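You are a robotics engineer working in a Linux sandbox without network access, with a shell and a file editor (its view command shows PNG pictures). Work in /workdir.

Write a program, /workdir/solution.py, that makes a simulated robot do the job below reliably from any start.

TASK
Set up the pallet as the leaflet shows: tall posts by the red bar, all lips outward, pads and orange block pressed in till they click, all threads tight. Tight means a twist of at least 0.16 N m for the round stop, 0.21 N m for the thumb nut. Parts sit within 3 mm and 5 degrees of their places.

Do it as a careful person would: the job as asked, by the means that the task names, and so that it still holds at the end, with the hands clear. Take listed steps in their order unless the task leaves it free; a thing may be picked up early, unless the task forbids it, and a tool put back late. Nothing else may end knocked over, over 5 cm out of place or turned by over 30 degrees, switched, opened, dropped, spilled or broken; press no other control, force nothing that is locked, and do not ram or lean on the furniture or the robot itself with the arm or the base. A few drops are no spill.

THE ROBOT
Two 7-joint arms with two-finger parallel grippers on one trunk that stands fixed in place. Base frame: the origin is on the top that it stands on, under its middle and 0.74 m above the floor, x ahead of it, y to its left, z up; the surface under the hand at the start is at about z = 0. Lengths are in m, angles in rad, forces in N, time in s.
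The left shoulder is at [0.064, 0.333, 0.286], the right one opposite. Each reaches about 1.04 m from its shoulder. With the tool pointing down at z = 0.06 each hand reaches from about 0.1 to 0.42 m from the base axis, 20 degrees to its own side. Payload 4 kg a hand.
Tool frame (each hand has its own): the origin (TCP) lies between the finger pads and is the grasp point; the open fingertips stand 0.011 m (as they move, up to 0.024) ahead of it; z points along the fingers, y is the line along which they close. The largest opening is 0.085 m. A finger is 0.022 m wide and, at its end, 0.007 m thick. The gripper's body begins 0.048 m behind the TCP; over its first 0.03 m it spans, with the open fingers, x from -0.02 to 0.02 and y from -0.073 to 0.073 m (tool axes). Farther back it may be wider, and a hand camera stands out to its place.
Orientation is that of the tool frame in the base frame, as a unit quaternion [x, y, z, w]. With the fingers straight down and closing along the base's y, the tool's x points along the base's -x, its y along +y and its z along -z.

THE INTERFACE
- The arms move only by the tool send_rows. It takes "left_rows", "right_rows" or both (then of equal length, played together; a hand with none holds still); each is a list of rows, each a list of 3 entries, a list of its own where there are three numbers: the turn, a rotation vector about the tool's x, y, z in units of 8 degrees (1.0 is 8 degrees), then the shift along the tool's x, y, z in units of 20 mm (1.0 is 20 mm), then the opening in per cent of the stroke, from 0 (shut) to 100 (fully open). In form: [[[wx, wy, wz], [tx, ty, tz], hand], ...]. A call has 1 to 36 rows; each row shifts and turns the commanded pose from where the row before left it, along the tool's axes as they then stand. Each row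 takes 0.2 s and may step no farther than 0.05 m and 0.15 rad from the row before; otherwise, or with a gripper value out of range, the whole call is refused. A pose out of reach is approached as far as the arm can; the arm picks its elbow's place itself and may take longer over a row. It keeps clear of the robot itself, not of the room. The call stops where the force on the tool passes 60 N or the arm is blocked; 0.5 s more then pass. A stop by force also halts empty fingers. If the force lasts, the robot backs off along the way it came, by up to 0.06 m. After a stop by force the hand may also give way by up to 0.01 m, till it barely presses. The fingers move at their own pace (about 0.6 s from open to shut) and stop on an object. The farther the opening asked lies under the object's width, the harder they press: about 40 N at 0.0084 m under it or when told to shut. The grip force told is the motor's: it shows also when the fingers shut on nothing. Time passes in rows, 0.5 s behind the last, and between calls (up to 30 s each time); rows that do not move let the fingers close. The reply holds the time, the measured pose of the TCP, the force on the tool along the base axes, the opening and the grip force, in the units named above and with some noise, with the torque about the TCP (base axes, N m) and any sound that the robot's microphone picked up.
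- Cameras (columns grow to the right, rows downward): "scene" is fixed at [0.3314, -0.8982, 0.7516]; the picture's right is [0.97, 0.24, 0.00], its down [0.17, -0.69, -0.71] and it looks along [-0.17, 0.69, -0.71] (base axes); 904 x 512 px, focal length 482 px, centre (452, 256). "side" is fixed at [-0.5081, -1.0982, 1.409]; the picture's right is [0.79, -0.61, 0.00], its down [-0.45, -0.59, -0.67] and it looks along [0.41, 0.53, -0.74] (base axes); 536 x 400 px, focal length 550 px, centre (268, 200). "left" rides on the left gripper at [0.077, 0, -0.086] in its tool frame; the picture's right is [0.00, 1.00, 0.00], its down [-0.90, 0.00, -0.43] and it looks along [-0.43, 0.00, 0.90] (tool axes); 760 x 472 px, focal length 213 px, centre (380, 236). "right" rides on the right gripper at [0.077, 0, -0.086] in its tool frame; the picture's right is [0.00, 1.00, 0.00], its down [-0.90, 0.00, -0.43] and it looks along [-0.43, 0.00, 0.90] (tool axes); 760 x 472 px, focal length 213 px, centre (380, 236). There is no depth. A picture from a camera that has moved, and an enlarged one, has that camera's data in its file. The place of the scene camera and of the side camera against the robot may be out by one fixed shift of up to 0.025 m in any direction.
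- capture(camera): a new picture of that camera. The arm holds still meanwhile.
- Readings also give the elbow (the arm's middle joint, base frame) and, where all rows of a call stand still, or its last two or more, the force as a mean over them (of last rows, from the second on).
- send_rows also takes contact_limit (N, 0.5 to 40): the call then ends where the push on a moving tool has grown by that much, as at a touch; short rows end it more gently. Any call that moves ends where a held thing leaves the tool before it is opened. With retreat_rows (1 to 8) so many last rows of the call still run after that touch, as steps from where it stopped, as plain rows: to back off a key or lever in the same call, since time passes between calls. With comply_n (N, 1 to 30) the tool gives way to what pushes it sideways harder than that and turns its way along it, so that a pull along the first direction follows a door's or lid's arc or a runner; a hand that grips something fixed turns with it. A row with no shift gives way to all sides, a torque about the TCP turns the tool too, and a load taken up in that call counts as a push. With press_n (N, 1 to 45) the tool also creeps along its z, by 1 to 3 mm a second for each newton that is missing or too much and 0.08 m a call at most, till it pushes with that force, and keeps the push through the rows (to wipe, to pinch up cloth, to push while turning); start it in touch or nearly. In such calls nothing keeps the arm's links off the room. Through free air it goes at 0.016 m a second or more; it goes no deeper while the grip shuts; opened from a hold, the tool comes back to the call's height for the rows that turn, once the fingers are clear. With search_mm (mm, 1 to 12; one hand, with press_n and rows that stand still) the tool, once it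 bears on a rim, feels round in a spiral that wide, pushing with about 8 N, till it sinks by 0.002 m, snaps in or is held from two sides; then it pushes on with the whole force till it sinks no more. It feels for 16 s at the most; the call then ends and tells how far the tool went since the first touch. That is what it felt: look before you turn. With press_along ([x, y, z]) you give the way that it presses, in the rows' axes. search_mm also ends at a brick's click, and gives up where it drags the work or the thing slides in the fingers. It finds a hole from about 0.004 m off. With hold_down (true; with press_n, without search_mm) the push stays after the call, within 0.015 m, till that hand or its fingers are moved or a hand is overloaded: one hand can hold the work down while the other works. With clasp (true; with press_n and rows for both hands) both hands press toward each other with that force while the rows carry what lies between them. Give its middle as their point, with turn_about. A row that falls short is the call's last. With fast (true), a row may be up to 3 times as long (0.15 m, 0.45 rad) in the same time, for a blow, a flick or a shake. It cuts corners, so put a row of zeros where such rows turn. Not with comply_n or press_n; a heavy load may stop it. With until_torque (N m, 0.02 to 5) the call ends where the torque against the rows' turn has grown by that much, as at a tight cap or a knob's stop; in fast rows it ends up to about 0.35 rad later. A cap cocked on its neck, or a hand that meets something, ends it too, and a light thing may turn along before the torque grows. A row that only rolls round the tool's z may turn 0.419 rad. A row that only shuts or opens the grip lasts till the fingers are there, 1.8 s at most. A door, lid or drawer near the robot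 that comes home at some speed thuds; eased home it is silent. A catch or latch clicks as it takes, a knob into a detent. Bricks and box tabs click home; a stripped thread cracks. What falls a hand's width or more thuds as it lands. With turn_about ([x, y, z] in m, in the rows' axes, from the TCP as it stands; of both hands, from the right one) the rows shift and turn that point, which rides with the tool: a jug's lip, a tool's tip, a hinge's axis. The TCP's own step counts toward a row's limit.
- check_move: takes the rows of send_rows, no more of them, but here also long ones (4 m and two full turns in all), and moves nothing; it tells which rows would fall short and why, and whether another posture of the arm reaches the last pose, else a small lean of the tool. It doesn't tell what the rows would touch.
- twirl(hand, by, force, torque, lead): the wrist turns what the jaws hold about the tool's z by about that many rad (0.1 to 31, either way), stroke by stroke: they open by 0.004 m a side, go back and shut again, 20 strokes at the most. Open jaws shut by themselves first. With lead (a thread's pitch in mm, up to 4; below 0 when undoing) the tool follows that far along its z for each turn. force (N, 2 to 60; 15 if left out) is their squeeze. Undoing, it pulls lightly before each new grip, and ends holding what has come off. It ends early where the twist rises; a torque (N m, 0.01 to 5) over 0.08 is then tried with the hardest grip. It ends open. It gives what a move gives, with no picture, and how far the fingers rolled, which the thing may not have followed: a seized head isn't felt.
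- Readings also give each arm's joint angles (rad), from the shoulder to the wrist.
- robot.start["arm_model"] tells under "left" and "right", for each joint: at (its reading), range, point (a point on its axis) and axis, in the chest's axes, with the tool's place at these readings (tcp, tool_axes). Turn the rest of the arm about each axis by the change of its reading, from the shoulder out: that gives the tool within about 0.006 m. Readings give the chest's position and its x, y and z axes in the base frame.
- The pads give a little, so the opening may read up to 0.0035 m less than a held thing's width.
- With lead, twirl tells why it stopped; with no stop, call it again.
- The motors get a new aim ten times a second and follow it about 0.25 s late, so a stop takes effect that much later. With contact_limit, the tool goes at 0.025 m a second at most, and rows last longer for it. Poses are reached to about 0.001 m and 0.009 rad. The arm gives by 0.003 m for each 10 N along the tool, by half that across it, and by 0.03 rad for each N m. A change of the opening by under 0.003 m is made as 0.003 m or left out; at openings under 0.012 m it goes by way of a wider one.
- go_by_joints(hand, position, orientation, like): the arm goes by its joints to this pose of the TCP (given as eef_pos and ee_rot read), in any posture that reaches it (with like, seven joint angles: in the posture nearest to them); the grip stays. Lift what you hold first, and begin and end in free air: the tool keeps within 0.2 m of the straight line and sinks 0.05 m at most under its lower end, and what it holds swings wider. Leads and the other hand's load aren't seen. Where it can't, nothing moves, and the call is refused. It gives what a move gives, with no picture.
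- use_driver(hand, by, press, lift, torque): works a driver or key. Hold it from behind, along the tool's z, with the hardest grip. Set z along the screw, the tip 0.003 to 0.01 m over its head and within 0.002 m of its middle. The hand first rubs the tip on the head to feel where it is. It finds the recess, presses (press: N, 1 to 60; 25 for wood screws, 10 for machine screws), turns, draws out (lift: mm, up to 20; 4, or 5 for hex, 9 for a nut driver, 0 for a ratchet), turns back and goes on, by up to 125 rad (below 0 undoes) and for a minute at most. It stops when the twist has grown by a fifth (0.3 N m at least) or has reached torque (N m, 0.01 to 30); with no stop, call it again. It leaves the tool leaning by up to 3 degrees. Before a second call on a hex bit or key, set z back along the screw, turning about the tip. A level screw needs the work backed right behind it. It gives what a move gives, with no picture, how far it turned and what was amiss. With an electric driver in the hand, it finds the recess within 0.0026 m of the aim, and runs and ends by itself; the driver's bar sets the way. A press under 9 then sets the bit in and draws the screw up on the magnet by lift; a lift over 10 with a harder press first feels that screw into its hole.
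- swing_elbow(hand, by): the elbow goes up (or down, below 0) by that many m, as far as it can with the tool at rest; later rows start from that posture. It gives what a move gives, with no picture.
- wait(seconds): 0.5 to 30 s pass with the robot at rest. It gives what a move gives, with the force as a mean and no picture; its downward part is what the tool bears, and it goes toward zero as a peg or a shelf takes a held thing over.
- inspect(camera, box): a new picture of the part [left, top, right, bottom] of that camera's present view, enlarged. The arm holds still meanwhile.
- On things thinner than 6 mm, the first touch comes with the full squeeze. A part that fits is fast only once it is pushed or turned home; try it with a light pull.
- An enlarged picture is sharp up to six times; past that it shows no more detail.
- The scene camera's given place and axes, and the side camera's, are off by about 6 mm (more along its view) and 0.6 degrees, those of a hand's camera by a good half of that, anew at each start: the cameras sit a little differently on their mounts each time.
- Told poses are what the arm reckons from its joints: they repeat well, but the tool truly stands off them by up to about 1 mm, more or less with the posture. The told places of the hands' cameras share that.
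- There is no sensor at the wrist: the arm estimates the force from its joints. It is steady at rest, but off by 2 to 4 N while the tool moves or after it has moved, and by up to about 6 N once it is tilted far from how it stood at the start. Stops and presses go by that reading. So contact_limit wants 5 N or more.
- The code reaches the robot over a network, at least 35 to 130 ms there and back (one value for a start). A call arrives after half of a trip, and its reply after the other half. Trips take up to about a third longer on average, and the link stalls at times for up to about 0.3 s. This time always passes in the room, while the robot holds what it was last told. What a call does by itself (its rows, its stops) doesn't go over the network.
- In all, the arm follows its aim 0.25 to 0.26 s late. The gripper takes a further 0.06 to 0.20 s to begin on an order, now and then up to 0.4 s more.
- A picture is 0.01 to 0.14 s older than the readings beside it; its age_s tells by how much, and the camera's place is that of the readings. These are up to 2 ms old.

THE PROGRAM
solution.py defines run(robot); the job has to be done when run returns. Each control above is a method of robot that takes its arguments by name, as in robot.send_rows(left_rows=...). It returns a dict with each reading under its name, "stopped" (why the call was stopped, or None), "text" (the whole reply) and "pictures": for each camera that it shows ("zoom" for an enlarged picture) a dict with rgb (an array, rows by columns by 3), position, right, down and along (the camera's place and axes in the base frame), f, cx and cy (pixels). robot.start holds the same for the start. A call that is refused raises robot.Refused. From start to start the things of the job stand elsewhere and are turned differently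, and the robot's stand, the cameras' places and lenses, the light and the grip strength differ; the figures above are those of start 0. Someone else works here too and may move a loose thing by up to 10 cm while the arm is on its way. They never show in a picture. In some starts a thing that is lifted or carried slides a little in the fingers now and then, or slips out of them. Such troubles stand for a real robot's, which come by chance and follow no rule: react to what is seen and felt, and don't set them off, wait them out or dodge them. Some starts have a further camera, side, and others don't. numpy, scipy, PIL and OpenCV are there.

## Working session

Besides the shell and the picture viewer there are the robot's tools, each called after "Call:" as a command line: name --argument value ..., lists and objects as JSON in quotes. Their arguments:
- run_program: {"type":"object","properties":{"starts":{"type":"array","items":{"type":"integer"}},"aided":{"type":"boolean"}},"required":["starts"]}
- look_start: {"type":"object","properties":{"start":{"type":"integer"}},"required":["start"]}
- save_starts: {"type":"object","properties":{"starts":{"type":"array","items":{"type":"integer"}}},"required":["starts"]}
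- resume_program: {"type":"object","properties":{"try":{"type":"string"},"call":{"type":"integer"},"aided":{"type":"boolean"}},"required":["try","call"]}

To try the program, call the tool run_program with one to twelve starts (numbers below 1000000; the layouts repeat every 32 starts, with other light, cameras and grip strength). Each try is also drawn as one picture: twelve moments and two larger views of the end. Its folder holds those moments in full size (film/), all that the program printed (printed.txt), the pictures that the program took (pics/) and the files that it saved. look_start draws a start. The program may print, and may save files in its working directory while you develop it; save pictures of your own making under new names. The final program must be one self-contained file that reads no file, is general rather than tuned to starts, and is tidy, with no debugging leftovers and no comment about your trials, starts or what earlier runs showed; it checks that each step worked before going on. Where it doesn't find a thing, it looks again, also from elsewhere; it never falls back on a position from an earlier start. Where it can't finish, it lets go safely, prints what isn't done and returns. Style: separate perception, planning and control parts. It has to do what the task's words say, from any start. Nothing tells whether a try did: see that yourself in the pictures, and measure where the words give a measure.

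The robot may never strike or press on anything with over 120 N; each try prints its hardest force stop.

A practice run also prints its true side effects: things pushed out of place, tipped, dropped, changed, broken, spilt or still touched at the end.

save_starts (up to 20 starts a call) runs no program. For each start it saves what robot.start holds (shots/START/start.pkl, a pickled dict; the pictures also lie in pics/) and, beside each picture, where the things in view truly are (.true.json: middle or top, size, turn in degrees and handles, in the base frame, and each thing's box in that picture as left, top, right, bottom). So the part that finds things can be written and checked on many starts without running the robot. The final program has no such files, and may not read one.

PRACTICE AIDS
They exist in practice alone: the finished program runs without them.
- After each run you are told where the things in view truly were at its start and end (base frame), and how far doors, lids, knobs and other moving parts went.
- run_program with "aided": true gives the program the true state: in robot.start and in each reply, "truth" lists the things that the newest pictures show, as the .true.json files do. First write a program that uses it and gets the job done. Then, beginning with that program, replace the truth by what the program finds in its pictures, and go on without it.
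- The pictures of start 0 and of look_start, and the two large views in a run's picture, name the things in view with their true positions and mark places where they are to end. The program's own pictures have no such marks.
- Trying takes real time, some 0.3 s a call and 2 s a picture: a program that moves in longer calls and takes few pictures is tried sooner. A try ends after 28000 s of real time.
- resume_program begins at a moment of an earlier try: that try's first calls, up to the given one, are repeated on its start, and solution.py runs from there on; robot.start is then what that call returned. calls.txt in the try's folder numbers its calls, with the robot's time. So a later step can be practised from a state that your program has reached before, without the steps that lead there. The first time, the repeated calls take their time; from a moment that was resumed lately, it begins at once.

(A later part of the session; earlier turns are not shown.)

```bash
cd /workdir; cat src/51_survey.py src/52_handle.py
```

```text
class Lookout:
    """Finds the things on the bench with the hands' cameras, and keeps the scene true."""

    def __init__(self, driver):
        self.driver, self.scene = driver, driver.scene

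    def survey(self):
        """Finds the room, the large things and then every part."""
        driver, scene = self.driver, self.scene
        scene.bench = find_bench(list(driver.first_views.values()))
        for arm in driver.arms:
            driver.glide(arm, shifted(arm.tool, max(scene.unexplored + 0.05 - arm.tool[2, 3], 0) * Z))
        ground, views = scene.ground(0.05, 0.04), []
        for arm in driver.arms:
            self._overlook([arm], ground, views, 3)
        scene.bench, scene.doubt = fit(BENCH_TOP, scene.bench, views, (40, 25, 15, 8), LEVEL, doubt=2 * MM)[0], 0.01
        self._add_large(["leaflet"], views)
        self._add_large(["deck"], views)
        scene.unexplored = 0.1
        self._calibrate(views)
        self._add_large(["pad board", "post holder"], views)
        self._complete(scene.ground(0.005, 0.01), views)

    def forget(self):
        """Drops all that a survey has found."""
        for arm in self.driver.arms:
            with contextlib.suppress(Trouble):
                self.driver.park(arm)
        self.scene.forget()
        for mount in self.driver.mounts.values():
            mount.error = np.eye(4)

    def _overlook(self, arms, ground, views, count, distance=0.5):
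        """Adds views of the ground from some places, each in enlarged quarters."""
        for _ in range(count):
            arm = self.driver.stand(arms, ground, views, distance)
            size = self.driver.first_views[arm.side].size
            pixels = self.driver.pixels(arm, ground)
            pixels = pixels[((pixels > 0) & (pixels < size)).all(1)]
            quarters = (pixels > size / 2) @ (1, 2) * (np.ptp(pixels, axis=0) > 0.55 * size).any()
            views += [self.driver.zoom(arm, pixels[quarters == k], 25) for k in range(4) if (quarters == k).sum() > 4]

    def _add_large(self, kinds, views):
        for _ in range(4):
            while kinds:
                thing = max((find_large(kind, views, self.scene) for kind in kinds), key=lambda t: t.score * t.shape.radius)
                log("large", thing.kind, round(thing.score, 2), eul(thing.pose))
                if thing.score < 0.36:
                    break
                self.scene.things.append(thing)
                kinds.remove(thing.kind)
            if not kinds:
                return
            self._overlook(self.driver.arms, thing.corners[::4] * (1, 1, 0), views, 1)
            self._overlook(self.driver.arms, self.scene.ground(0.05, 0.04), views, 1)
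        raise Trouble(f"the {kinds[0]} was not found")

    def _calibrate(self, views):
        """Learns how each hand's camera sits, from the deck as it looks from several sides."""
        driver, deck = self.driver, self.scene.deck
        targets = apply(deck.pose, DECK.points[DECK.points[:, 2] > -MM][::12]) + MM * Z
        for arm in sorted(driver.arms, key=lambda arm: arm is not driver.working):
            close = []
            for _ in range(4):
                driver.stand([arm], targets, close, 0.26, variety=0.7)
                close.append(driver.picture(arm, deck.corners))
            deck.pose, score = fit(DECK, deck.pose, close, (9, 6, 4, 3, 2, 1.2, 0.8, 0.6), (0.02, 0.02, 0.7 * MM, 0.001, 0.001, 0.5),
                                   doubt=0.35 * MM, mount=driver.mounts[arm.side])
            log("calibrated", eul(deck.pose), round(score, 2), (twist_between(np.eye(4), driver.mounts[arm.side].error) * 1e3).round(1))
            if score < 0.6:
                raise Trouble("the deck does not look as it should")
            deck.pose = pose((*deck.pose[:2, 3], DECK_TOP), frame(Z, deck.pose[:3, 1]))
            views += close

    def _complete(self, ground, views):
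        """Finds the parts that are missing from the scene: on that ground, then anywhere."""
        scene = self.scene
        for attempt in range(7):
            spots = find_spots(scene.missing(), ground, views, scene, attempt)
            log("spots", [(s.colour, (s.place * 1e3).round().astype(int).tolist()) for s in spots])
            self._study(spots)
            views += [view for spot in spots for view in spot.views]
            self._identify([spot for spot in spots if len(spot.views) >= 2], max(SURE - 0.06 * attempt, 0.58))
            if not scene.missing():
                scene.unexplored = 0
                return
            if attempt:
                ground = scene.ground(0.005, 0.01)
            self._overlook(self.driver.arms, ground[::len(ground) // 300 + 1], views, 2, 0.4)
        raise Trouble(f"not found: {', '.join(scene.missing())}")

    def _study(self, spots):
        """Takes close views of each spot from several sides."""
        for _ in range(4 + len(spots)):
            wanted = [spot for spot in spots if len(spot.views) < 3]
            if not wanted:
                break
            earlier = [view for spot in wanted for view in spot.views]
            arm = self.driver.stand(self.driver.arms, np.array([spot.place for spot in wanted]), earlier, 0.3)
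            eye = (arm.tool @ CAMERA)[:3, 3]
            screens = self.scene.screens() + self.scene.robot()
            screens = screens[screens.distances(eye[None])[:, 0] > 0.008]
            for spot in spots:
                size = max(shape.radius for shape in SHAPES.values() if shape.colour == spot.colour)
                around = spot.place + np.concatenate([ring(size, 0, 8), [size * Z, 0 * Z]])
                pixels = self.driver.pixels(arm, around)
                if (len(spot.views) < 5 and np.linalg.norm(spot.place - eye) < 0.42 and screens.hide(around, eye).mean() < 0.35
                        and self.driver.first_views[arm.side].inside(pixels).mean() > 0.7):
                    spot.views.append(self.driver.zoom(arm, pixels))

    def _identify(self, spots, least):
        """Adds the parts that lie at the spots to the scene, the surest first."""
        scene, found = self.scene, []
        for spot in spots:
            kinds = [kind for kind in dict.fromkeys(scene.missing()) if SHAPES[kind].colour == spot.colour]
            found.append(recognise(spot, kinds, scene))
            log("found", found[-1].kind, round(found[-1].score, 2), eul(found[-1].pose), [v.number for v in spot.views])
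        for thing in sorted(found, key=by_score, reverse=True):
            if thing.score > least and thing.kind in scene.missing() and scene.bulk().distance(thing.middle[None])[0] > 0:
                scene.things.append(thing)

    def review(self, place):
        """Looks over the surroundings of a place, and finds again whatever has left its own."""
        driver, scene = self.driver, self.scene
        for arm in driver.arms:
            driver.park(arm)
        scene.unexplored = 0.1
        ground, views = scene.around(place, 0.22), []
        self._overlook(driver.arms, ground[::len(ground) // 200 + 1], views, 2, 0.38)
        for thing in [thing for thing in scene.things if thing.kind in LARGE]:
            if moved_large(thing, views, scene):
                self._find_again(thing, views)
        for thing in [thing for thing in scene.things if thing.kind in KINDS and not thing.base]:
            if sum(gone(thing, view, scene) for view in views) > 0:
                log("gone", thing.kind)
                scene.things.remove(thing)
        self._complete(ground, views)

    def _find_again(self, thing, views):
        """Finds a large thing that has been moved, with what is mounted on it."""
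        scene = self.scene
        load = [thing] + [other for other in scene.things if thing is scene.deck and other.base]
        scene.things[:] = [other for other in scene.things if other not in load]
        try:
            self._add_large([thing.kind], views)
            T = scene.things.pop().pose
        finally:
            scene.things += load
        scene.move(thing, T)

    def confirm(self, arm, thing):
        """From close by, checks that nothing has been moved, and finds a part's pose exactly."""
        driver, scene = self.driver, self.scene
        whole = driver.zoom(arm, np.array([(0, 0), driver.first_views[arm.side].size]))
        missed = [other for other in scene.things if other.kind in KINDS and not other.base and gone(other, whole, scene)]
        if missed:
            self.lose(missed[0])
        view = driver.picture(arm, thing.corners)
        T, score = track(thing, view, scene, RESTING)
        log("confirm", thing.kind, round(score, 2), view.number, (twist_between(thing.pose, T) * 1e3).round(1))
        if score < 0.6:
            self.lose(thing)
        thing.pose = T

    def lose(self, thing):
        if thing.kind in KINDS and thing in self.scene.things:
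            self.scene.things.remove(thing)
        raise Trouble(f"the {thing.kind} is not where it was", thing.middle)

    def locate(self, base, view):
        """The pose of the deck or of a post on it as that view shows it; the scene follows."""
        scene, deck = self.scene, self.scene.deck
        T, score = max((track(deck, view, scene, STANDING, reach=reach) for reach in (2, 6)), key=lambda found: found[1])
        log("locate deck", round(score, 2), view.number, (twist_between(deck.pose, T) * 1e3).round(1))
        if score < 0.5:
            self.lose(deck)
        scene.move(deck, T)
        seen = T
        if base is not deck:
            seen, score = track(base, view, scene, MOUNTED, reach=2)
            log("locate post", round(score, 2), (twist_between(base.pose, seen) * 1e3).round(1))
        scene.move(deck, pose((*T[:2, 3], DECK_TOP), frame(Z, T[:3, 1])))
        return seen


HARDEST = 60


@dataclass
class Load:
    """A part in a hand; grasp holds the tool's pose in the part's frame as it was last seen."""
    arm: Arm
    thing: Thing
    grasp: Grasps

    @property
    def width(self):
        return self.grasp.widths[0] * MM

    @property
    def pose(self):
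        return self.arm.tool @ inverse(self.grasp.poses[0])

    def tool_for(self, T):
        return T @ self.grasp.poses[0]


class Handler:
    """The hands' skills: each checks that it worked, and raises Trouble if it did not."""

    def __init__(self, driver, lookout):
        self.driver, self.lookout, self.scene = driver, lookout, driver.scene
        self.load = None

    def pick(self, thing, reach, grasp):
        driver, arm, width, planned = self.driver, reach.arm, grasp.widths[0] * MM, thing.pose
        driver.take_turn(arm)
        driver.grip(arm, width + SLACK_MM * MM)
        driver.travel(arm, reach.drawn_back)
        self.lookout.confirm(arm, thing)
        away, turned = thing.shape.difference(thing.pose, planned)
        if away > 3 * MM or turned > 0.12:
            raise Trouble(f"the {thing.kind} has shifted")
        tool = thing.pose @ inverse(planned) @ reach.tool
        driver.glide(arm, tool @ pose(-0.035 * Z), 0.05)
        stopped = driver.glide(arm, tool, 0.025, contact_limit=9)
        log("descent", stopped, (twist_between(tool, arm.tool) * 1e3).round(1), arm.force)
        if np.linalg.norm((tool - arm.tool)[:3, 3]) > 2.5 * MM:
            self._withdraw(arm)
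            self.lookout.lose(thing)
        if not stopped:
            driver.aim(arm, tool)
        held = inverse(thing.pose) @ arm.tool
        driver.grip(arm, 0)
        log("gripped", thing.kind, round(arm.gap * 1e3, 1), arm.force, LAST[0][arm.side + "_finger_force"])
        self.load = Load(arm, thing, replace(grasp, poses=held[None]))
        if abs(arm.gap + MM - width) > 3.5 * MM:
            self.let_go()
            self.lookout.lose(thing)
        thing.base = None
        driver.glide(arm, shifted(arm.tool, 0.016 * Z), 0.03)
        self._still_held(driver.glide(arm, shifted(tool, RISE * Z)))
        self._look_at_load()

    def _withdraw(self, arm, by=BACK_OFF):
        self.driver.glide(arm, arm.tool @ pose(-by * Z), 0.06)

    def let_go(self, back_off=BACK_OFF):
        load, self.load = self.load, None
        load.thing.pose = load.pose
        self.driver.grip(load.arm, load.arm.gap + 0.5 * SLACK_MM * MM)
        self.driver.grip(load.arm, load.width + SLACK_MM * MM)
        self._withdraw(load.arm, back_off)

    def _still_held(self, stopped=None):
        load = self.load
        load.thing.pose = load.pose
        if stopped:
            log("stopped", stopped, load.arm.gap)
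            self.driver.settle()
        if load.arm.gap < 2 * MM:
            self.load = None
            self.lookout.lose(load.thing)
        if abs(load.arm.gap + MM - load.width) > 5 * MM:
            self.dump()

    def dump(self):
        """Lowers a part that is held in an unknown way till it touches the bench, and leaves it there."""
        load, self.load = self.load, None
        driver, arm, thing = self.driver, load.arm, load.thing
        hanging = rod((0, 0, 0), (0, 0, 0.02 + 1.6 * thing.shape.radius), 0.7 * thing.shape.radius, 1).skin(0.01)
        posture = plan_dump(self.scene, arm, thing)
        try:
            driver.glide(arm, shifted(arm.tool, max(DUMP_HEIGHT - arm.tool[2, 3], 0) * Z))
            if posture is not None:
                driver.travel(arm, posture, np.concatenate([hand_skin(round(arm.gap / MM), 0.012), hanging]), [thing])
                driver.glide(arm, shifted(arm.tool, (0.032 - arm.tool[2, 3]) * Z), 0.012, contact_limit=5)
        finally:
            log("dumped at", eul(arm.tool))
            driver.grip(arm, 0.06)
            thing.pose = pose(arm.tool[:3, 3])
            self._withdraw(arm)
            self.lookout.lose(thing)

    def _look_at_load(self, *also):
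        """Finds how the part now sits in the fingers; gives the picture, which also takes in the given points."""
        load, thing = self.load, self.load.thing
        self.driver.settle()
        self._still_held()
        view = self.driver.picture(load.arm, np.concatenate([thing.corners, *also]))
        T, score = in_hand(thing, load.arm.tool, view, self.scene)
        log("in hand", round(score, 2), view.number, (twist_between(inverse(load.arm.tool) @ thing.pose @ pose(axes=(inverse(thing.pose) @ load.arm.tool)[:3, :3]), inverse(load.arm.tool) @ T @ pose(axes=(inverse(thing.pose) @ load.arm.tool)[:3, :3])) * 1e3).round(1), round(load.arm.gap * 1e3, 1))
        if score < 0.45:
            self.dump()
        thing.pose = T
        load.grasp = replace(load.grasp, poses=(inverse(T) @ load.arm.tool)[None])
        return view

    def _carry(self, posture):
        load = self.load
        part = apply(inverse(load.grasp.poses[0]), load.thing.shape.solids.skin(0.008))
        try:
            self.driver.travel(load.arm, posture, np.concatenate([hand_skin(int(load.grasp.widths[0]), 0.012), part]), [load.thing])
        finally:
            self._still_held()

    def _bring(self, reach):
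        """Carries the part to over where the reach sets it; gives that pose, or None if it has slid meanwhile."""
        load = self.load
        before = load.grasp.poses[0]
        self._carry(reach.raised)
        self._look_at_load()
        away, turned = load.thing.shape.difference(inverse(before), inverse(load.grasp.poses[0]))
        return reach.tool @ inverse(before) if away < 1.5 * MM and turned < 0.08 else None

    def hand_over(self, handover):
        """Gives the part to the other hand, unless it has slid on the way there."""
        driver, load, thing = self.driver, self.load, self.load.thing
        arm, grasp, width = handover.taker.arm, handover.grasp, handover.grasp.widths[0] * MM
        if self._bring(handover.giver) is None:
            return
        driver.grip(arm, width + SLACK_MM * MM)
        driver.travel(arm, handover.taker.drawn_back)
        driver.glide(arm, thing.pose @ grasp.poses[0] @ pose(-0.04 * Z), 0.06)
        self._look_at_load()
        view = driver.picture(arm, thing.corners)
        T, score = track(thing, view, self.scene, OFFERED, frame(thing.middle - view.eye, view.pose[:3, 1]))
        log("offered", round(score, 2), view.number, (twist_between(thing.pose, T) * 1e3).round(1))
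        tool = T @ grasp.poses[0]
        clear = score > 0.5 and hands_apart(load.grasp, grasp) > 1.5 * MM
        if clear and not driver.glide(arm, tool, 0.02, contact_limit=9):
            driver.aim(arm, tool)
            driver.grip(arm, 0)
        log("taken", round(arm.gap * 1e3, 1), (twist_between(tool, arm.tool) * 1e3).round(1), arm.force, load.arm.force)
        if abs(arm.gap + MM - width) > 3.5 * MM:
            driver.grip(arm, width + SLACK_MM * MM)
            self._withdraw(arm, HANDS_OFF)
            driver.park(arm)
            return
        self.let_go(HANDS_OFF)
        self.load = Load(arm, thing, replace(grasp, poses=(inverse(T) @ tool)[None]))
        driver.take_turn(arm)
        self._look_at_load()

    def put_down(self, reach):
        """Sets the part on the bench; tells whether it did."""
        driver, arm, thing = self.driver, reach.arm, self.load.thing
        T = self._bring(reach)
        if T is None:
            return False
        tool = self.load.tool_for(T)
        driver.glide(arm, shifted(tool, 0.012 * Z))
        self._still_held(driver.glide(arm, tool, 0.012, contact_limit=6))
        log("put", (twist_between(tool, arm.tool) * 1e3).round(1), arm.force)
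        self.let_go()
        thing.pose = shifted(thing.pose, -thing.corners[:, 2].min() * Z)
        self.lookout.confirm(arm, thing)
        return True

    def insert(self, reach, base, seat):
        """Puts the part into its seat on the base and lets go; tells whether it did."""
        driver, arm, load, thing = self.driver, reach.arm, self.load, self.load.thing
        kind, before = KINDS[thing.kind], base.pose
        T = self._bring(reach)
        if T is None:
            return False
        seat = thing.shape.twin_near(seat, inverse(before) @ T)
        around = apply(seat, ring(0.075, 0, 8)) * (1, 1, 0) - (base.pose[2, 3] - DECK_TOP) * Z
        goal = self.lookout.locate(base, driver.picture(arm, apply(base.pose, around))) @ seat
        for attempt in range(3):
            hover = (kind.entry + 5) * MM * Z
            self._still_held(driver.glide(arm, shifted(load.tool_for(goal), hover), 0.06))
            view = self._look_at_load(apply(base.pose, around))
            goal = self.lookout.locate(base, view) @ seat
            driver.aim(arm, shifted(load.tool_for(goal), hover - 2.5 * MM * Z))
            driver.heard = ""
            if self._lower(goal, kind):
                self.let_go()
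                return True
        self._still_held(driver.glide(arm, shifted(arm.tool, 0.04 * Z)))
        raise Trouble(f"the {thing.kind} does not go in")

    def _lower(self, goal, kind):
        """Presses the part down, feeling for the hole if need be; tells whether it went in."""
        driver, arm, load = self.driver, self.load.arm, self.load
        bias = float(np.clip(arm.force[2], -4, 6))

        def press(force, **options):
            for _ in range(6):
                z = arm.tool[2, 3]
                stopped = driver.press(arm, force + bias, **options)
                self._still_held(stopped)
                log("press", force, options, "off", ((load.pose - goal)[:3, 3] * 1e3).round(1), arm.force, driver.heard, stopped)
                if z - arm.tool[2, 3] < 0.5 * MM or arm.force[2] > 0.8 * force + bias or options:
                    break
            return (load.pose - goal)[2, 3] / MM - kind.sunk

        if press(7) > 1 and press(9, search_mm=4) > 3.5:
            return False
        for force in (20, 30) if kind.clicks else ():
            if not driver.heard:
                press(force)
        return True

    def push_home(self, thing):
        """Presses a part in with the shut fingers."""
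        driver, reach = self.driver, plan_push(self.scene, thing)
        if reach is None:
            raise Trouble(f"the {thing.kind} cannot be pressed")
        arm = reach.arm
        driver.take_turn(arm)
        driver.grip(arm, 0)
        driver.travel(arm, reach.raised)
        driver.glide(arm, shifted(reach.tool, 0.008 * Z), 0.06)
        for force in (8, 22, 35):
            if not driver.heard:
                driver.press(arm, force, 10)
                log("push", force, ((arm.tool - reach.tool)[:3, 3] * 1e3).round(1), arm.force, driver.heard)
        self._withdraw(arm)

    def height_over(self, arm, thing, base, seat):
        """How far a part stands over its seat, if it is on it at all; the scene follows."""
        around = apply(base.pose @ seat, ring(0.075, 0, 8)) * (1, 1, 0) + DECK_TOP * Z
        view = self.driver.picture(arm, np.concatenate([around, thing.corners]))
        goal = self.lookout.locate(base, view) @ seat
        T, score = on_seat(thing, goal, view, self.scene)
        log("on seat", thing.kind, round(score, 2), view.number, (twist_between(goal, T) * 1e3).round(1))
        if score < 0.5:
            self.lookout.lose(thing)
        height = (T - goal)[2, 3]
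        thing.pose = base.pose @ shifted(seat, max(height, 0) * Z)
        return height, goal

    def screw(self, thing, base, seat):
        """Turns a part down its stud till it is tight; gives the arm that did."""
        driver, kind = self.driver, KINDS[thing.kind]
        plan = plan_turning(self.scene, thing, base.pose @ seat)
        if plan is None:
            raise Trouble(f"the {thing.kind} cannot be turned")
        arm, posture, tool, stroke = plan
        grip = inverse(base.pose @ seat) @ tool
        driver.take_turn(arm)
        driver.grip(arm, (kind.pinches[0][1] + 16) * MM)
        driver.travel(arm, posture)
        height, goal = self.height_over(arm, thing, base, seat)
        tool, proof = goal @ grip, kind.tight + 0.09
        driver.glide(arm, shifted(tool, 0.04 * Z))
        driver.glide(arm, tool, 0.025, contact_limit=9)
        driver.aim(arm, tool)

        def bears(torque, force, angle, longest):
            """Turns by up to that angle; tells whether the twist then rose to the torque."""
            by = min(stroke, longest)
            for _ in range(int(angle / by) + 1):
                stopped = driver.twirl(arm, by=by, force=force, torque=torque, lead=kind.pitch)
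                log("twirl", str(stopped)[:26], torque, force, ((arm.tool - tool)[:3, 3] * 1e3).round(1), round(angle_between(arm.tool, tool), 2), round(arm.gap * 1e3, 1), driver.heard)
                if arm.gap < 0.01:
                    break
                driver.glide(arm, tool, 0.05)
                if "rose to the torque" in str(stopped):
                    return True
            return False

        bears(proof, 18, 2 * np.pi * max(height, 0) / (kind.pitch * MM), np.inf)
        tight = bears(proof, HARDEST, 5 * np.pi, 1.3)
        if tight:
            bears(2 * proof, HARDEST, 2, 1.1)
        self._withdraw(arm)
        if not tight:
            raise Trouble(f"the {thing.kind} does not get tight")
        return arm
```

```bash
cd /workdir; cat src/53_job.py; python3 tools/lg.py 025_start19 1640 1800 -a | cut -c1-260 | tail -90
```

```text
# The leaflet's steps: the kind of part and its seat on the deck (mm, and the turn that puts a lip outward).
DECK_STEPS = [("block", (-8, 0, 0), 0), ("bar", (-128, 0, 10), 0), ("nut", (-128, 28, 20), 0), ("nut", (-128, -28, 20), 0),
              ("stop", (112, 0, 0), 0), ("tall post", (-68, 56, 0), 0), ("tall post", (-68, -56, 0), np.pi),
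              ("short post", (52, 56, 0), 0), ("short post", (52, -56, 0), np.pi)]
PAD_SEATS = {"tall post": pose((0, -3 * MM, 52 * MM)), "short post": pose((0, -3 * MM, 30 * MM))}


class Job:
    """Works through the leaflet's steps, and sets right what goes wrong on the way."""

    def __init__(self, robot):
        self.driver = Driver(robot)
        self.scene, self.lookout = self.driver.scene, Lookout(self.driver)
        self.handler = Handler(self.driver, self.lookout)
        self.todo = [kind for kind, _, _ in DECK_STEPS] + ["pad"] * KINDS["pad"].count

    def do(self):
        self._survey()
        for kind, place, angle in DECK_STEPS:
            self._step(kind, self.scene.deck, pose(np.array(place) * MM, rot(angle * Z)))
        for post in [thing for kind in PAD_SEATS for thing in self.scene.of_kind(kind)]:
            self._step("pad", post, PAD_SEATS[post.kind])

    def _survey(self):
        for _ in range(2):
            try:
                return self.lookout.survey()
            except Trouble as trouble:
                log("TROUBLE survey", trouble)
                self.lookout.forget()
        self.lookout.survey()

    def _step(self, kind, base, seat):
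        shunned, unsure = [], None
        log("=====", kind)
        for _ in range(16):
            try:
                self._unload()
                if unsure is not None:
                    self.lookout.review(unsure)
                    unsure = None
                thing = self._seated(kind, base, seat) or self._move(kind, base, seat, shunned)
                if thing:
                    self._fasten(thing, base, seat)
                    self.todo.remove(kind)
                    return
            except Trouble as trouble:
                log("TROUBLE", kind, trouble)
                unsure = unsure if trouble.place is None else trouble.place
        raise Trouble(f"the {kind} could not be mounted")

    def _seated(self, kind, base, seat):
        """The part that already stands on that seat, if one does."""
        for thing in self.scene.of_kind(kind):
            away, turned = thing.shape.difference(thing.pose, base.pose @ seat)
            if not thing.base and away < (KINDS[kind].sunk + 4) * MM and turned < 0.15:
                return thing
        return None

    def _move(self, kind, base, seat, shunned):
        """Picks a part up and takes it one leg of its route; gives it if it is then on the seat."""
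        route, (reach, grasp, _) = next_leg(self.scene, kind, base.pose @ seat, shunned)
        shunned.append((reach.arm, reach.tool))
        self.handler.pick(route.thing, reach, grasp)
        for _ in range(6):
            load = self.handler.load
            reach, is_seat = route.second_leg(load.arm, load.grasp)
            if reach is None:
                break
            if isinstance(reach, Handover):
                self.handler.hand_over(reach)
            elif self.handler.insert(reach, base, seat) if is_seat else self.handler.put_down(reach):
                return load.thing if is_seat else None
        raise Trouble(f"the {kind} cannot be set down as it is held")

    def _fasten(self, thing, base, seat):
        handler, kind, arm = self.handler, KINDS[thing.kind], self.driver.working
        height, _ = handler.height_over(arm, thing, base, seat)
        if kind.pitch:
            height, _ = handler.height_over(handler.screw(thing, base, seat), thing, base, seat)
        elif kind.clicks and not self.driver.heard or height > 1.5 * MM:
            handler.push_home(thing)
            height, _ = handler.height_over(self.driver.working, thing, base, seat)
        if height > 2.2 * MM:
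            raise Trouble(f"the {thing.kind} is not home")
        thing.pose, thing.base = base.pose @ thing.shape.twin_near(seat, inverse(base.pose) @ thing.pose), base

    def _unload(self):
        """Sets down whatever is still held."""
        for attempt in range(4):
            load = self.handler.load
            if load:
                reach, _ = Route(self.scene, load.thing, None).second_leg(load.arm, load.grasp)
                if reach is None or attempt == 3:
                    self.handler.dump()
                self.handler.put_down(reach)

    def clear(self):
        """Lets go, and takes both hands away."""
        with contextlib.suppress(Trouble):
            self._unload()
        with contextlib.suppress(Trouble):
            if self.handler.load:
                self.handler.dump()
        for arm in self.driver.arms:
            with contextlib.suppress(Trouble):
                self.driver.park(arm)


def run(robot):
    job = Job(robot)
    for work in (job.do, job.clear):
        try:
            work()
        except (Trouble, robot.Refused) as trouble:
            print(f"Stopped: {trouble}.")
    print(f"Not done: {', '.join(job.todo)}." if job.todo else "The pallet is set up.")
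## 025_start19
1652 firm 0.79 0.1 slid 0.78 [-0.1 0.1 -0.1]
1652 in hand 0.79 204 [0.1 -0. 0. 0.1 -1.4 1.9] 7.5
1652 offered 0.58 205 [-0.5 1. -0.6 -1.2 0.6 0.1]
1658 taken 17.3 [0.5 0. -0.1 -2.3 0.6 -9.2] [-1.66 -0.83 0.3] [-1.61 -3.83 0.44]
1669 firm 0.57 0.1 slid 0.57 [0.2 0. -0.5]
1669 in hand 0.57 206 [0.1 -0.2 0. 0.1 9.9 -0.] 17.3
1683 firm 0.77 0.3 slid 0.77 [0.2 -0.3 -0.1]
1683 in hand 0.77 207 [-0.3 -0.5 0. 0.1 12.4 -0.1] 17.3
1683 locate deck 0.89 208 [0.3 0.1 0.1 -0.4 -0.5 0.6]
1683 locate post 0.81 [0.1 0.1 -0. -0.6 0.1 1.5]
1686 in hand 0.83 209 [0.1 -0. 0. 0.3 9.6 0.] 17.7
1686 locate deck 0.89 209 [-0.1 0. 0.1 -0.4 -0.4 -0.3]
1686 locate post 0.76 [-0. 0.2 -0. -1. 0. -1.4]
1690 press 7 {} off [0.5 -0.8 7.9] [-2.41 0.66 5.3] None
1695 stopped stopped in row 8 (left hand): it sank and bears again, or is held from two sides; the commanded pose is now the measured one 0.0177
1696 press 9 {'search_mm': 4} off [-2. 0.3 3.1] [0.16 -0.19 1.48] stopped in row 8 (left hand): it sank and bears again, or is held from two sides; the commanded pose is now t
1698 press 20 {} off [-1.9 -0.1 1.5] [0.57 2.38 16.89] snap None
1703 locate deck 0.88 210 [-0. -0.1 0. -0.3 -0.2 0.3]
1703 locate post 0.79 [0.1 0.6 -0. -0.7 0.1 0.4]
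1703 on seat pad 0.91 210 [0.1 -0. 0.2 -0.1 0.3 0.4]
1703 ===== pad
1703 plan left Stop cost 5.6 grasp [0. -5. 29.2][180. 30. -90.] 1.1 pick 0.6
1717 confirm pad 0.79 212 [-0.7 0.4 -0.1 -1.7 -0.6 8.5]
1721 descent None [0.4 0.2 0.5 -1.4 -6.1 -1.1] [-0.6 0.6 -1.1]
1724 gripped pad 16.7 [-0.95 -0.2 -0.2] 43.5
1727 firm 0.56 0.3 slid 0.85 [-6.6 -2.5 -3.8]
1727 in hand 0.85 213 [-4.2 1. 6.8 -1.3 -134.6 0.2] 16.7
1727 refused left [1.24 1.23 0.02 0.52 -0.54 1.48 -1.38] [1.21 0.24 -0.16 1.76 0.46 1.11 1.58] [140.8 -370.1 101.6][-179.9 29.9 12.5] [263. -41.7 279.7][180. 21.9 -179.9]
1749 firm 0.81 1.0 slid 0.82 [0. -1.4 1.2]
1749 in hand 0.81 214 [-1. -1.4 -0.1 0.1 10.8 -0.3] 16.7
1751 firm 0.8 0.4 slid 0.81 [-0. -0.2 0.4]
1751 in hand 0.8 215 [-0.3 -0.2 -0. -0.1 7.3 0.2] 16.7
1751 locate deck 0.89 216 [-0.5 -0.5 0. -0. 0. -1.9]
1751 locate post 0.84 [-0.1 -0.3 -0.1 -0.2 -0.4 3.6]
1754 firm 0.8 0.4 slid 0.79 [-0.1 0.5 -0.4]
1754 in hand 0.8 217 [0.4 0.5 0. -0.4 0.8 0.8] 17.7
1754 locate deck 0.89 217 [0.1 0.3 -0. 0.1 0. -0.3]
1754 locate post 0.81 [-0.2 -0.3 -0. 0.2 -0. 0.4]
1758 press 7 {} off [-0.2 -0.8 4.2] [-1.67 0.36 5.33] None
1760 press 7 {} off [0.1 -0.8 4.1] [-1.51 0.91 7.12] None
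1763 stopped stopped in row 8 (left hand): the force on the tool passed its limit at 60 N (the readings are from after the stop); the commanded pose is now the measured one 0.
1764 press 9 {'search_mm': 4} off [0.4 0.2 5.3] [-2.43 0.86 -1.54] stopped in row 8 (left hand): the force on the tool passed its limit at 60 N (the readings are from after th
1766 press 20 {} off [0.5 -0.4 -10.7] [-2.56 3.04 12.45] None
1768 press 20 {} off [0.6 -0.4 -10.8] [-2.77 4.55 20.09] None
1771 press 30 {} off [0.6 -0.3 -10.9] [-3.12 5.69 29.06] None
1776 locate deck 0.19 218 [0. 2. -0.1 0.2 0. 0.2]
1776 TROUBLE pad the deck is not where it was
1794 large? leaflet 110 130
1794 large? deck 209 884
1794 large deck 0.72 [237.5 -86.1 26.][-0. -0. 94.7]
1794 large? pad board 321 364
1794 large? post holder 195 206
1794 spots []
1794 TROUBLE pad no way to take the pad
```

```bash
cd /workdir; export PYTHONPATH=$PYTHONPATH:tools OMP_NUM_THREADS=1; ls runs/025_start19 runs/025_start19/film; cat tools/v.py; python3 tools/v.py 025_start19 3 0.6 212 213 214 215 217 218; tail -5 runs/025_start19/printed.txt; grep -n "" runs/025_start19/calls.txt | awk -F'[ \t]+' '{print}' | sed -n '1,3p'
```

```text
runs/025_start19:
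calls.txt
film
film.png
log.txt
pics
printed.txt
rec.pkl
solution.py

runs/025_start19/film:
00_0s.png
01_51s.png
02_105s.png
03_173s.png
04_304s.png
05_477s.png
06_766s.png
07_955s.png
08_1184s.png
09_1464s.png
10_1808s.png
11_2167s.png
"""v.py run cols scale n1 n2 ... -> view/v.png : recorded views"""
import sys,pickle,cv2,numpy as np
from PIL import Image
run,cols,scale=sys.argv[1],int(sys.argv[2]),float(sys.argv[3])
d=pickle.load(open(f'/workdir/runs/{run}/rec.pkl','rb')); ims=[]
for n in sys.argv[4:]:
    r=d['rec'][int(n)]; im=cv2.imdecode(r['pic']['rgb'],1); im=cv2.resize(im,(int(760*scale),int(472*scale)),interpolation=cv2.INTER_AREA)
    cv2.putText(im,f"{n} t{r['time']:.0f} gap {r['arms'][r['camera']=='right'][2]*1e3:.0f}",(3,14),0,0.45,(255,255,0),1,cv2.LINE_AA); ims.append(im)
while len(ims)%cols: ims.append(ims[0]*0)
Image.fromarray(np.vstack([np.hstack(ims[k:k+cols]) for k in range(0,len(ims),cols)])).save('/workdir/view/v.png')
Stopped: the pad could not be mounted.
Not done: pad.
1:1 1.5 s send_rows
2:2 2.3 s send_rows
3:3 4.4 s go_by_joints
```

View /workdir/view/v.png

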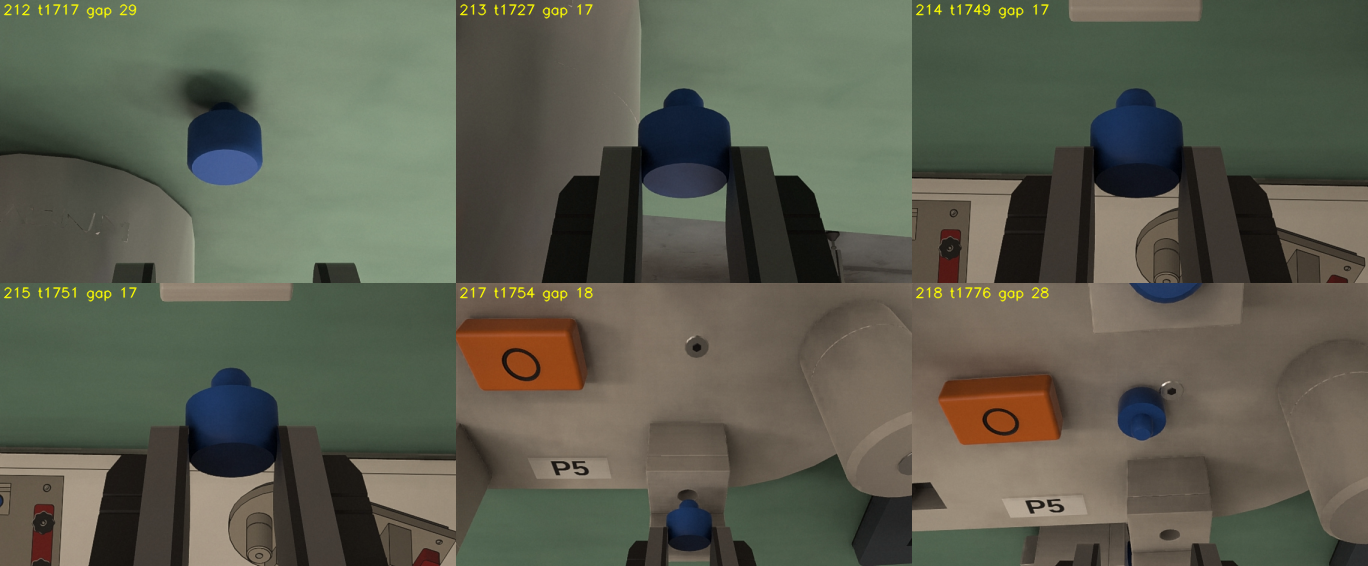

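```bash
cd /workdir; awk '$2>1745 && $2<1778' runs/025_start19/calls.txt; cat exp/dbg.py; cat exp/full.py; cat tools/build.py
```

```text
844 1746.1 s send_rows
845 1747.9 s go_by_joints
846 1749.0 s wait
847 1749.1 s inspect
848 1750.0 s go_by_joints
849 1751.1 s wait
850 1751.2 s inspect
851 1751.3 s inspect
852 1753.0 s send_rows
853 1754.1 s wait
854 1754.2 s inspect
855 1755.0 s send_rows
856 1755.8 s send_rows
857 1758.0 s send_rows
858 1760.2 s send_rows
859 1763.1 s send_rows
860 1764.2 s wait
861 1766.3 s send_rows
862 1768.5 s send_rows
863 1770.7 s send_rows
864 1772.8 s send_rows
865 1773.8 s send_rows
866 1775.4 s send_rows
867 1776.5 s wait
868 1776.5 s inspect
869 1777.8 s send_rows
import resource,pickle,time,traceback,warnings
warnings.simplefilter("ignore")
np.set_printoptions(precision=3,suppress=True,linewidth=200)
LOGF=open('log.txt','w'); CLOCK=[0.0]; LAST=[None]; T0=time.time()
def log(*a):
    print(f'{CLOCK[0]:.0f}s/{time.time()-T0:.0f}',*a,file=LOGF,flush=True)
def eul(T): return f"{(T[:3,3]*1e3).round(1)}{Rotation.from_matrix(T[:3,:3]).as_euler('xyz',degrees=True).round(1)}"
_read0=Driver._read
def _read1(self,reply):
    CLOCK[0]=reply['time_s']; LAST[0]={k:v for k,v in reply.items() if k!='pictures'}; return _read0(self,reply)
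Driver._read=_read1
REC=[]
_view0=Driver._view
def _view1(self,camera,picture):
    v=_view0(self,camera,picture); v.number=len(REC)
    REC.append(dict(camera=camera,time=CLOCK[0],pic={k:(cv2.imencode('.jpg',x,[cv2.IMWRITE_JPEG_QUALITY,97,cv2.IMWRITE_JPEG_SAMPLING_FACTOR,cv2.IMWRITE_JPEG_SAMPLING_FACTOR_444])[1] if k=='rgb' else x) for k,x in picture.items()},
        screens=(v.screens.poses,v.screens.halves,v.screens.rounds),arms=[(a.q,a.tool,a.gap) for a in self.arms],mount=v.mount.error.copy()))
    return v
Driver._view=_view1
def dump(robot,**extra):
    pickle.dump(dict(rec=REC,start={k:v for k,v in robot.start.items() if k!='pictures'},**extra),open('rec.pkl','wb'))
_run0=run
JOB=[]
_init0=Job.__init__
def _init1(self,robot): _init0(self,robot); JOB.append(self)
Job.__init__=_init1
def run(robot):
    try: _run0(robot)
    except Exception: log(traceback.format_exc()); print('CRASH')
    finally:
        sc=JOB[0].scene; log('end',resource.getrusage(0).ru_maxrss//1024,'MB cpu',round(time.process_time())); dump(robot,things=[(t.kind,t.pose,t.score) for t in sc.things],bench=sc.bench)
"""build.py [exp.py [max_prefix]] : concatenates src/*.py (and an experiment) into solution.py"""
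import sys,glob,os
top=sys.argv[2] if len(sys.argv)>2 else '99'
s=''.join(open(f).read() for f in sorted(glob.glob('/workdir/src/*.py')) if os.path.basename(f)[:2]<=top)
if len(sys.argv)>1:
    for f in sys.argv[1].split(','): s+='\n\n'+open(f).read()
open('/workdir/solution.py','w').write(s)
compile(s,'solution.py','exec')
print(len(s.splitlines()),'lines')
```

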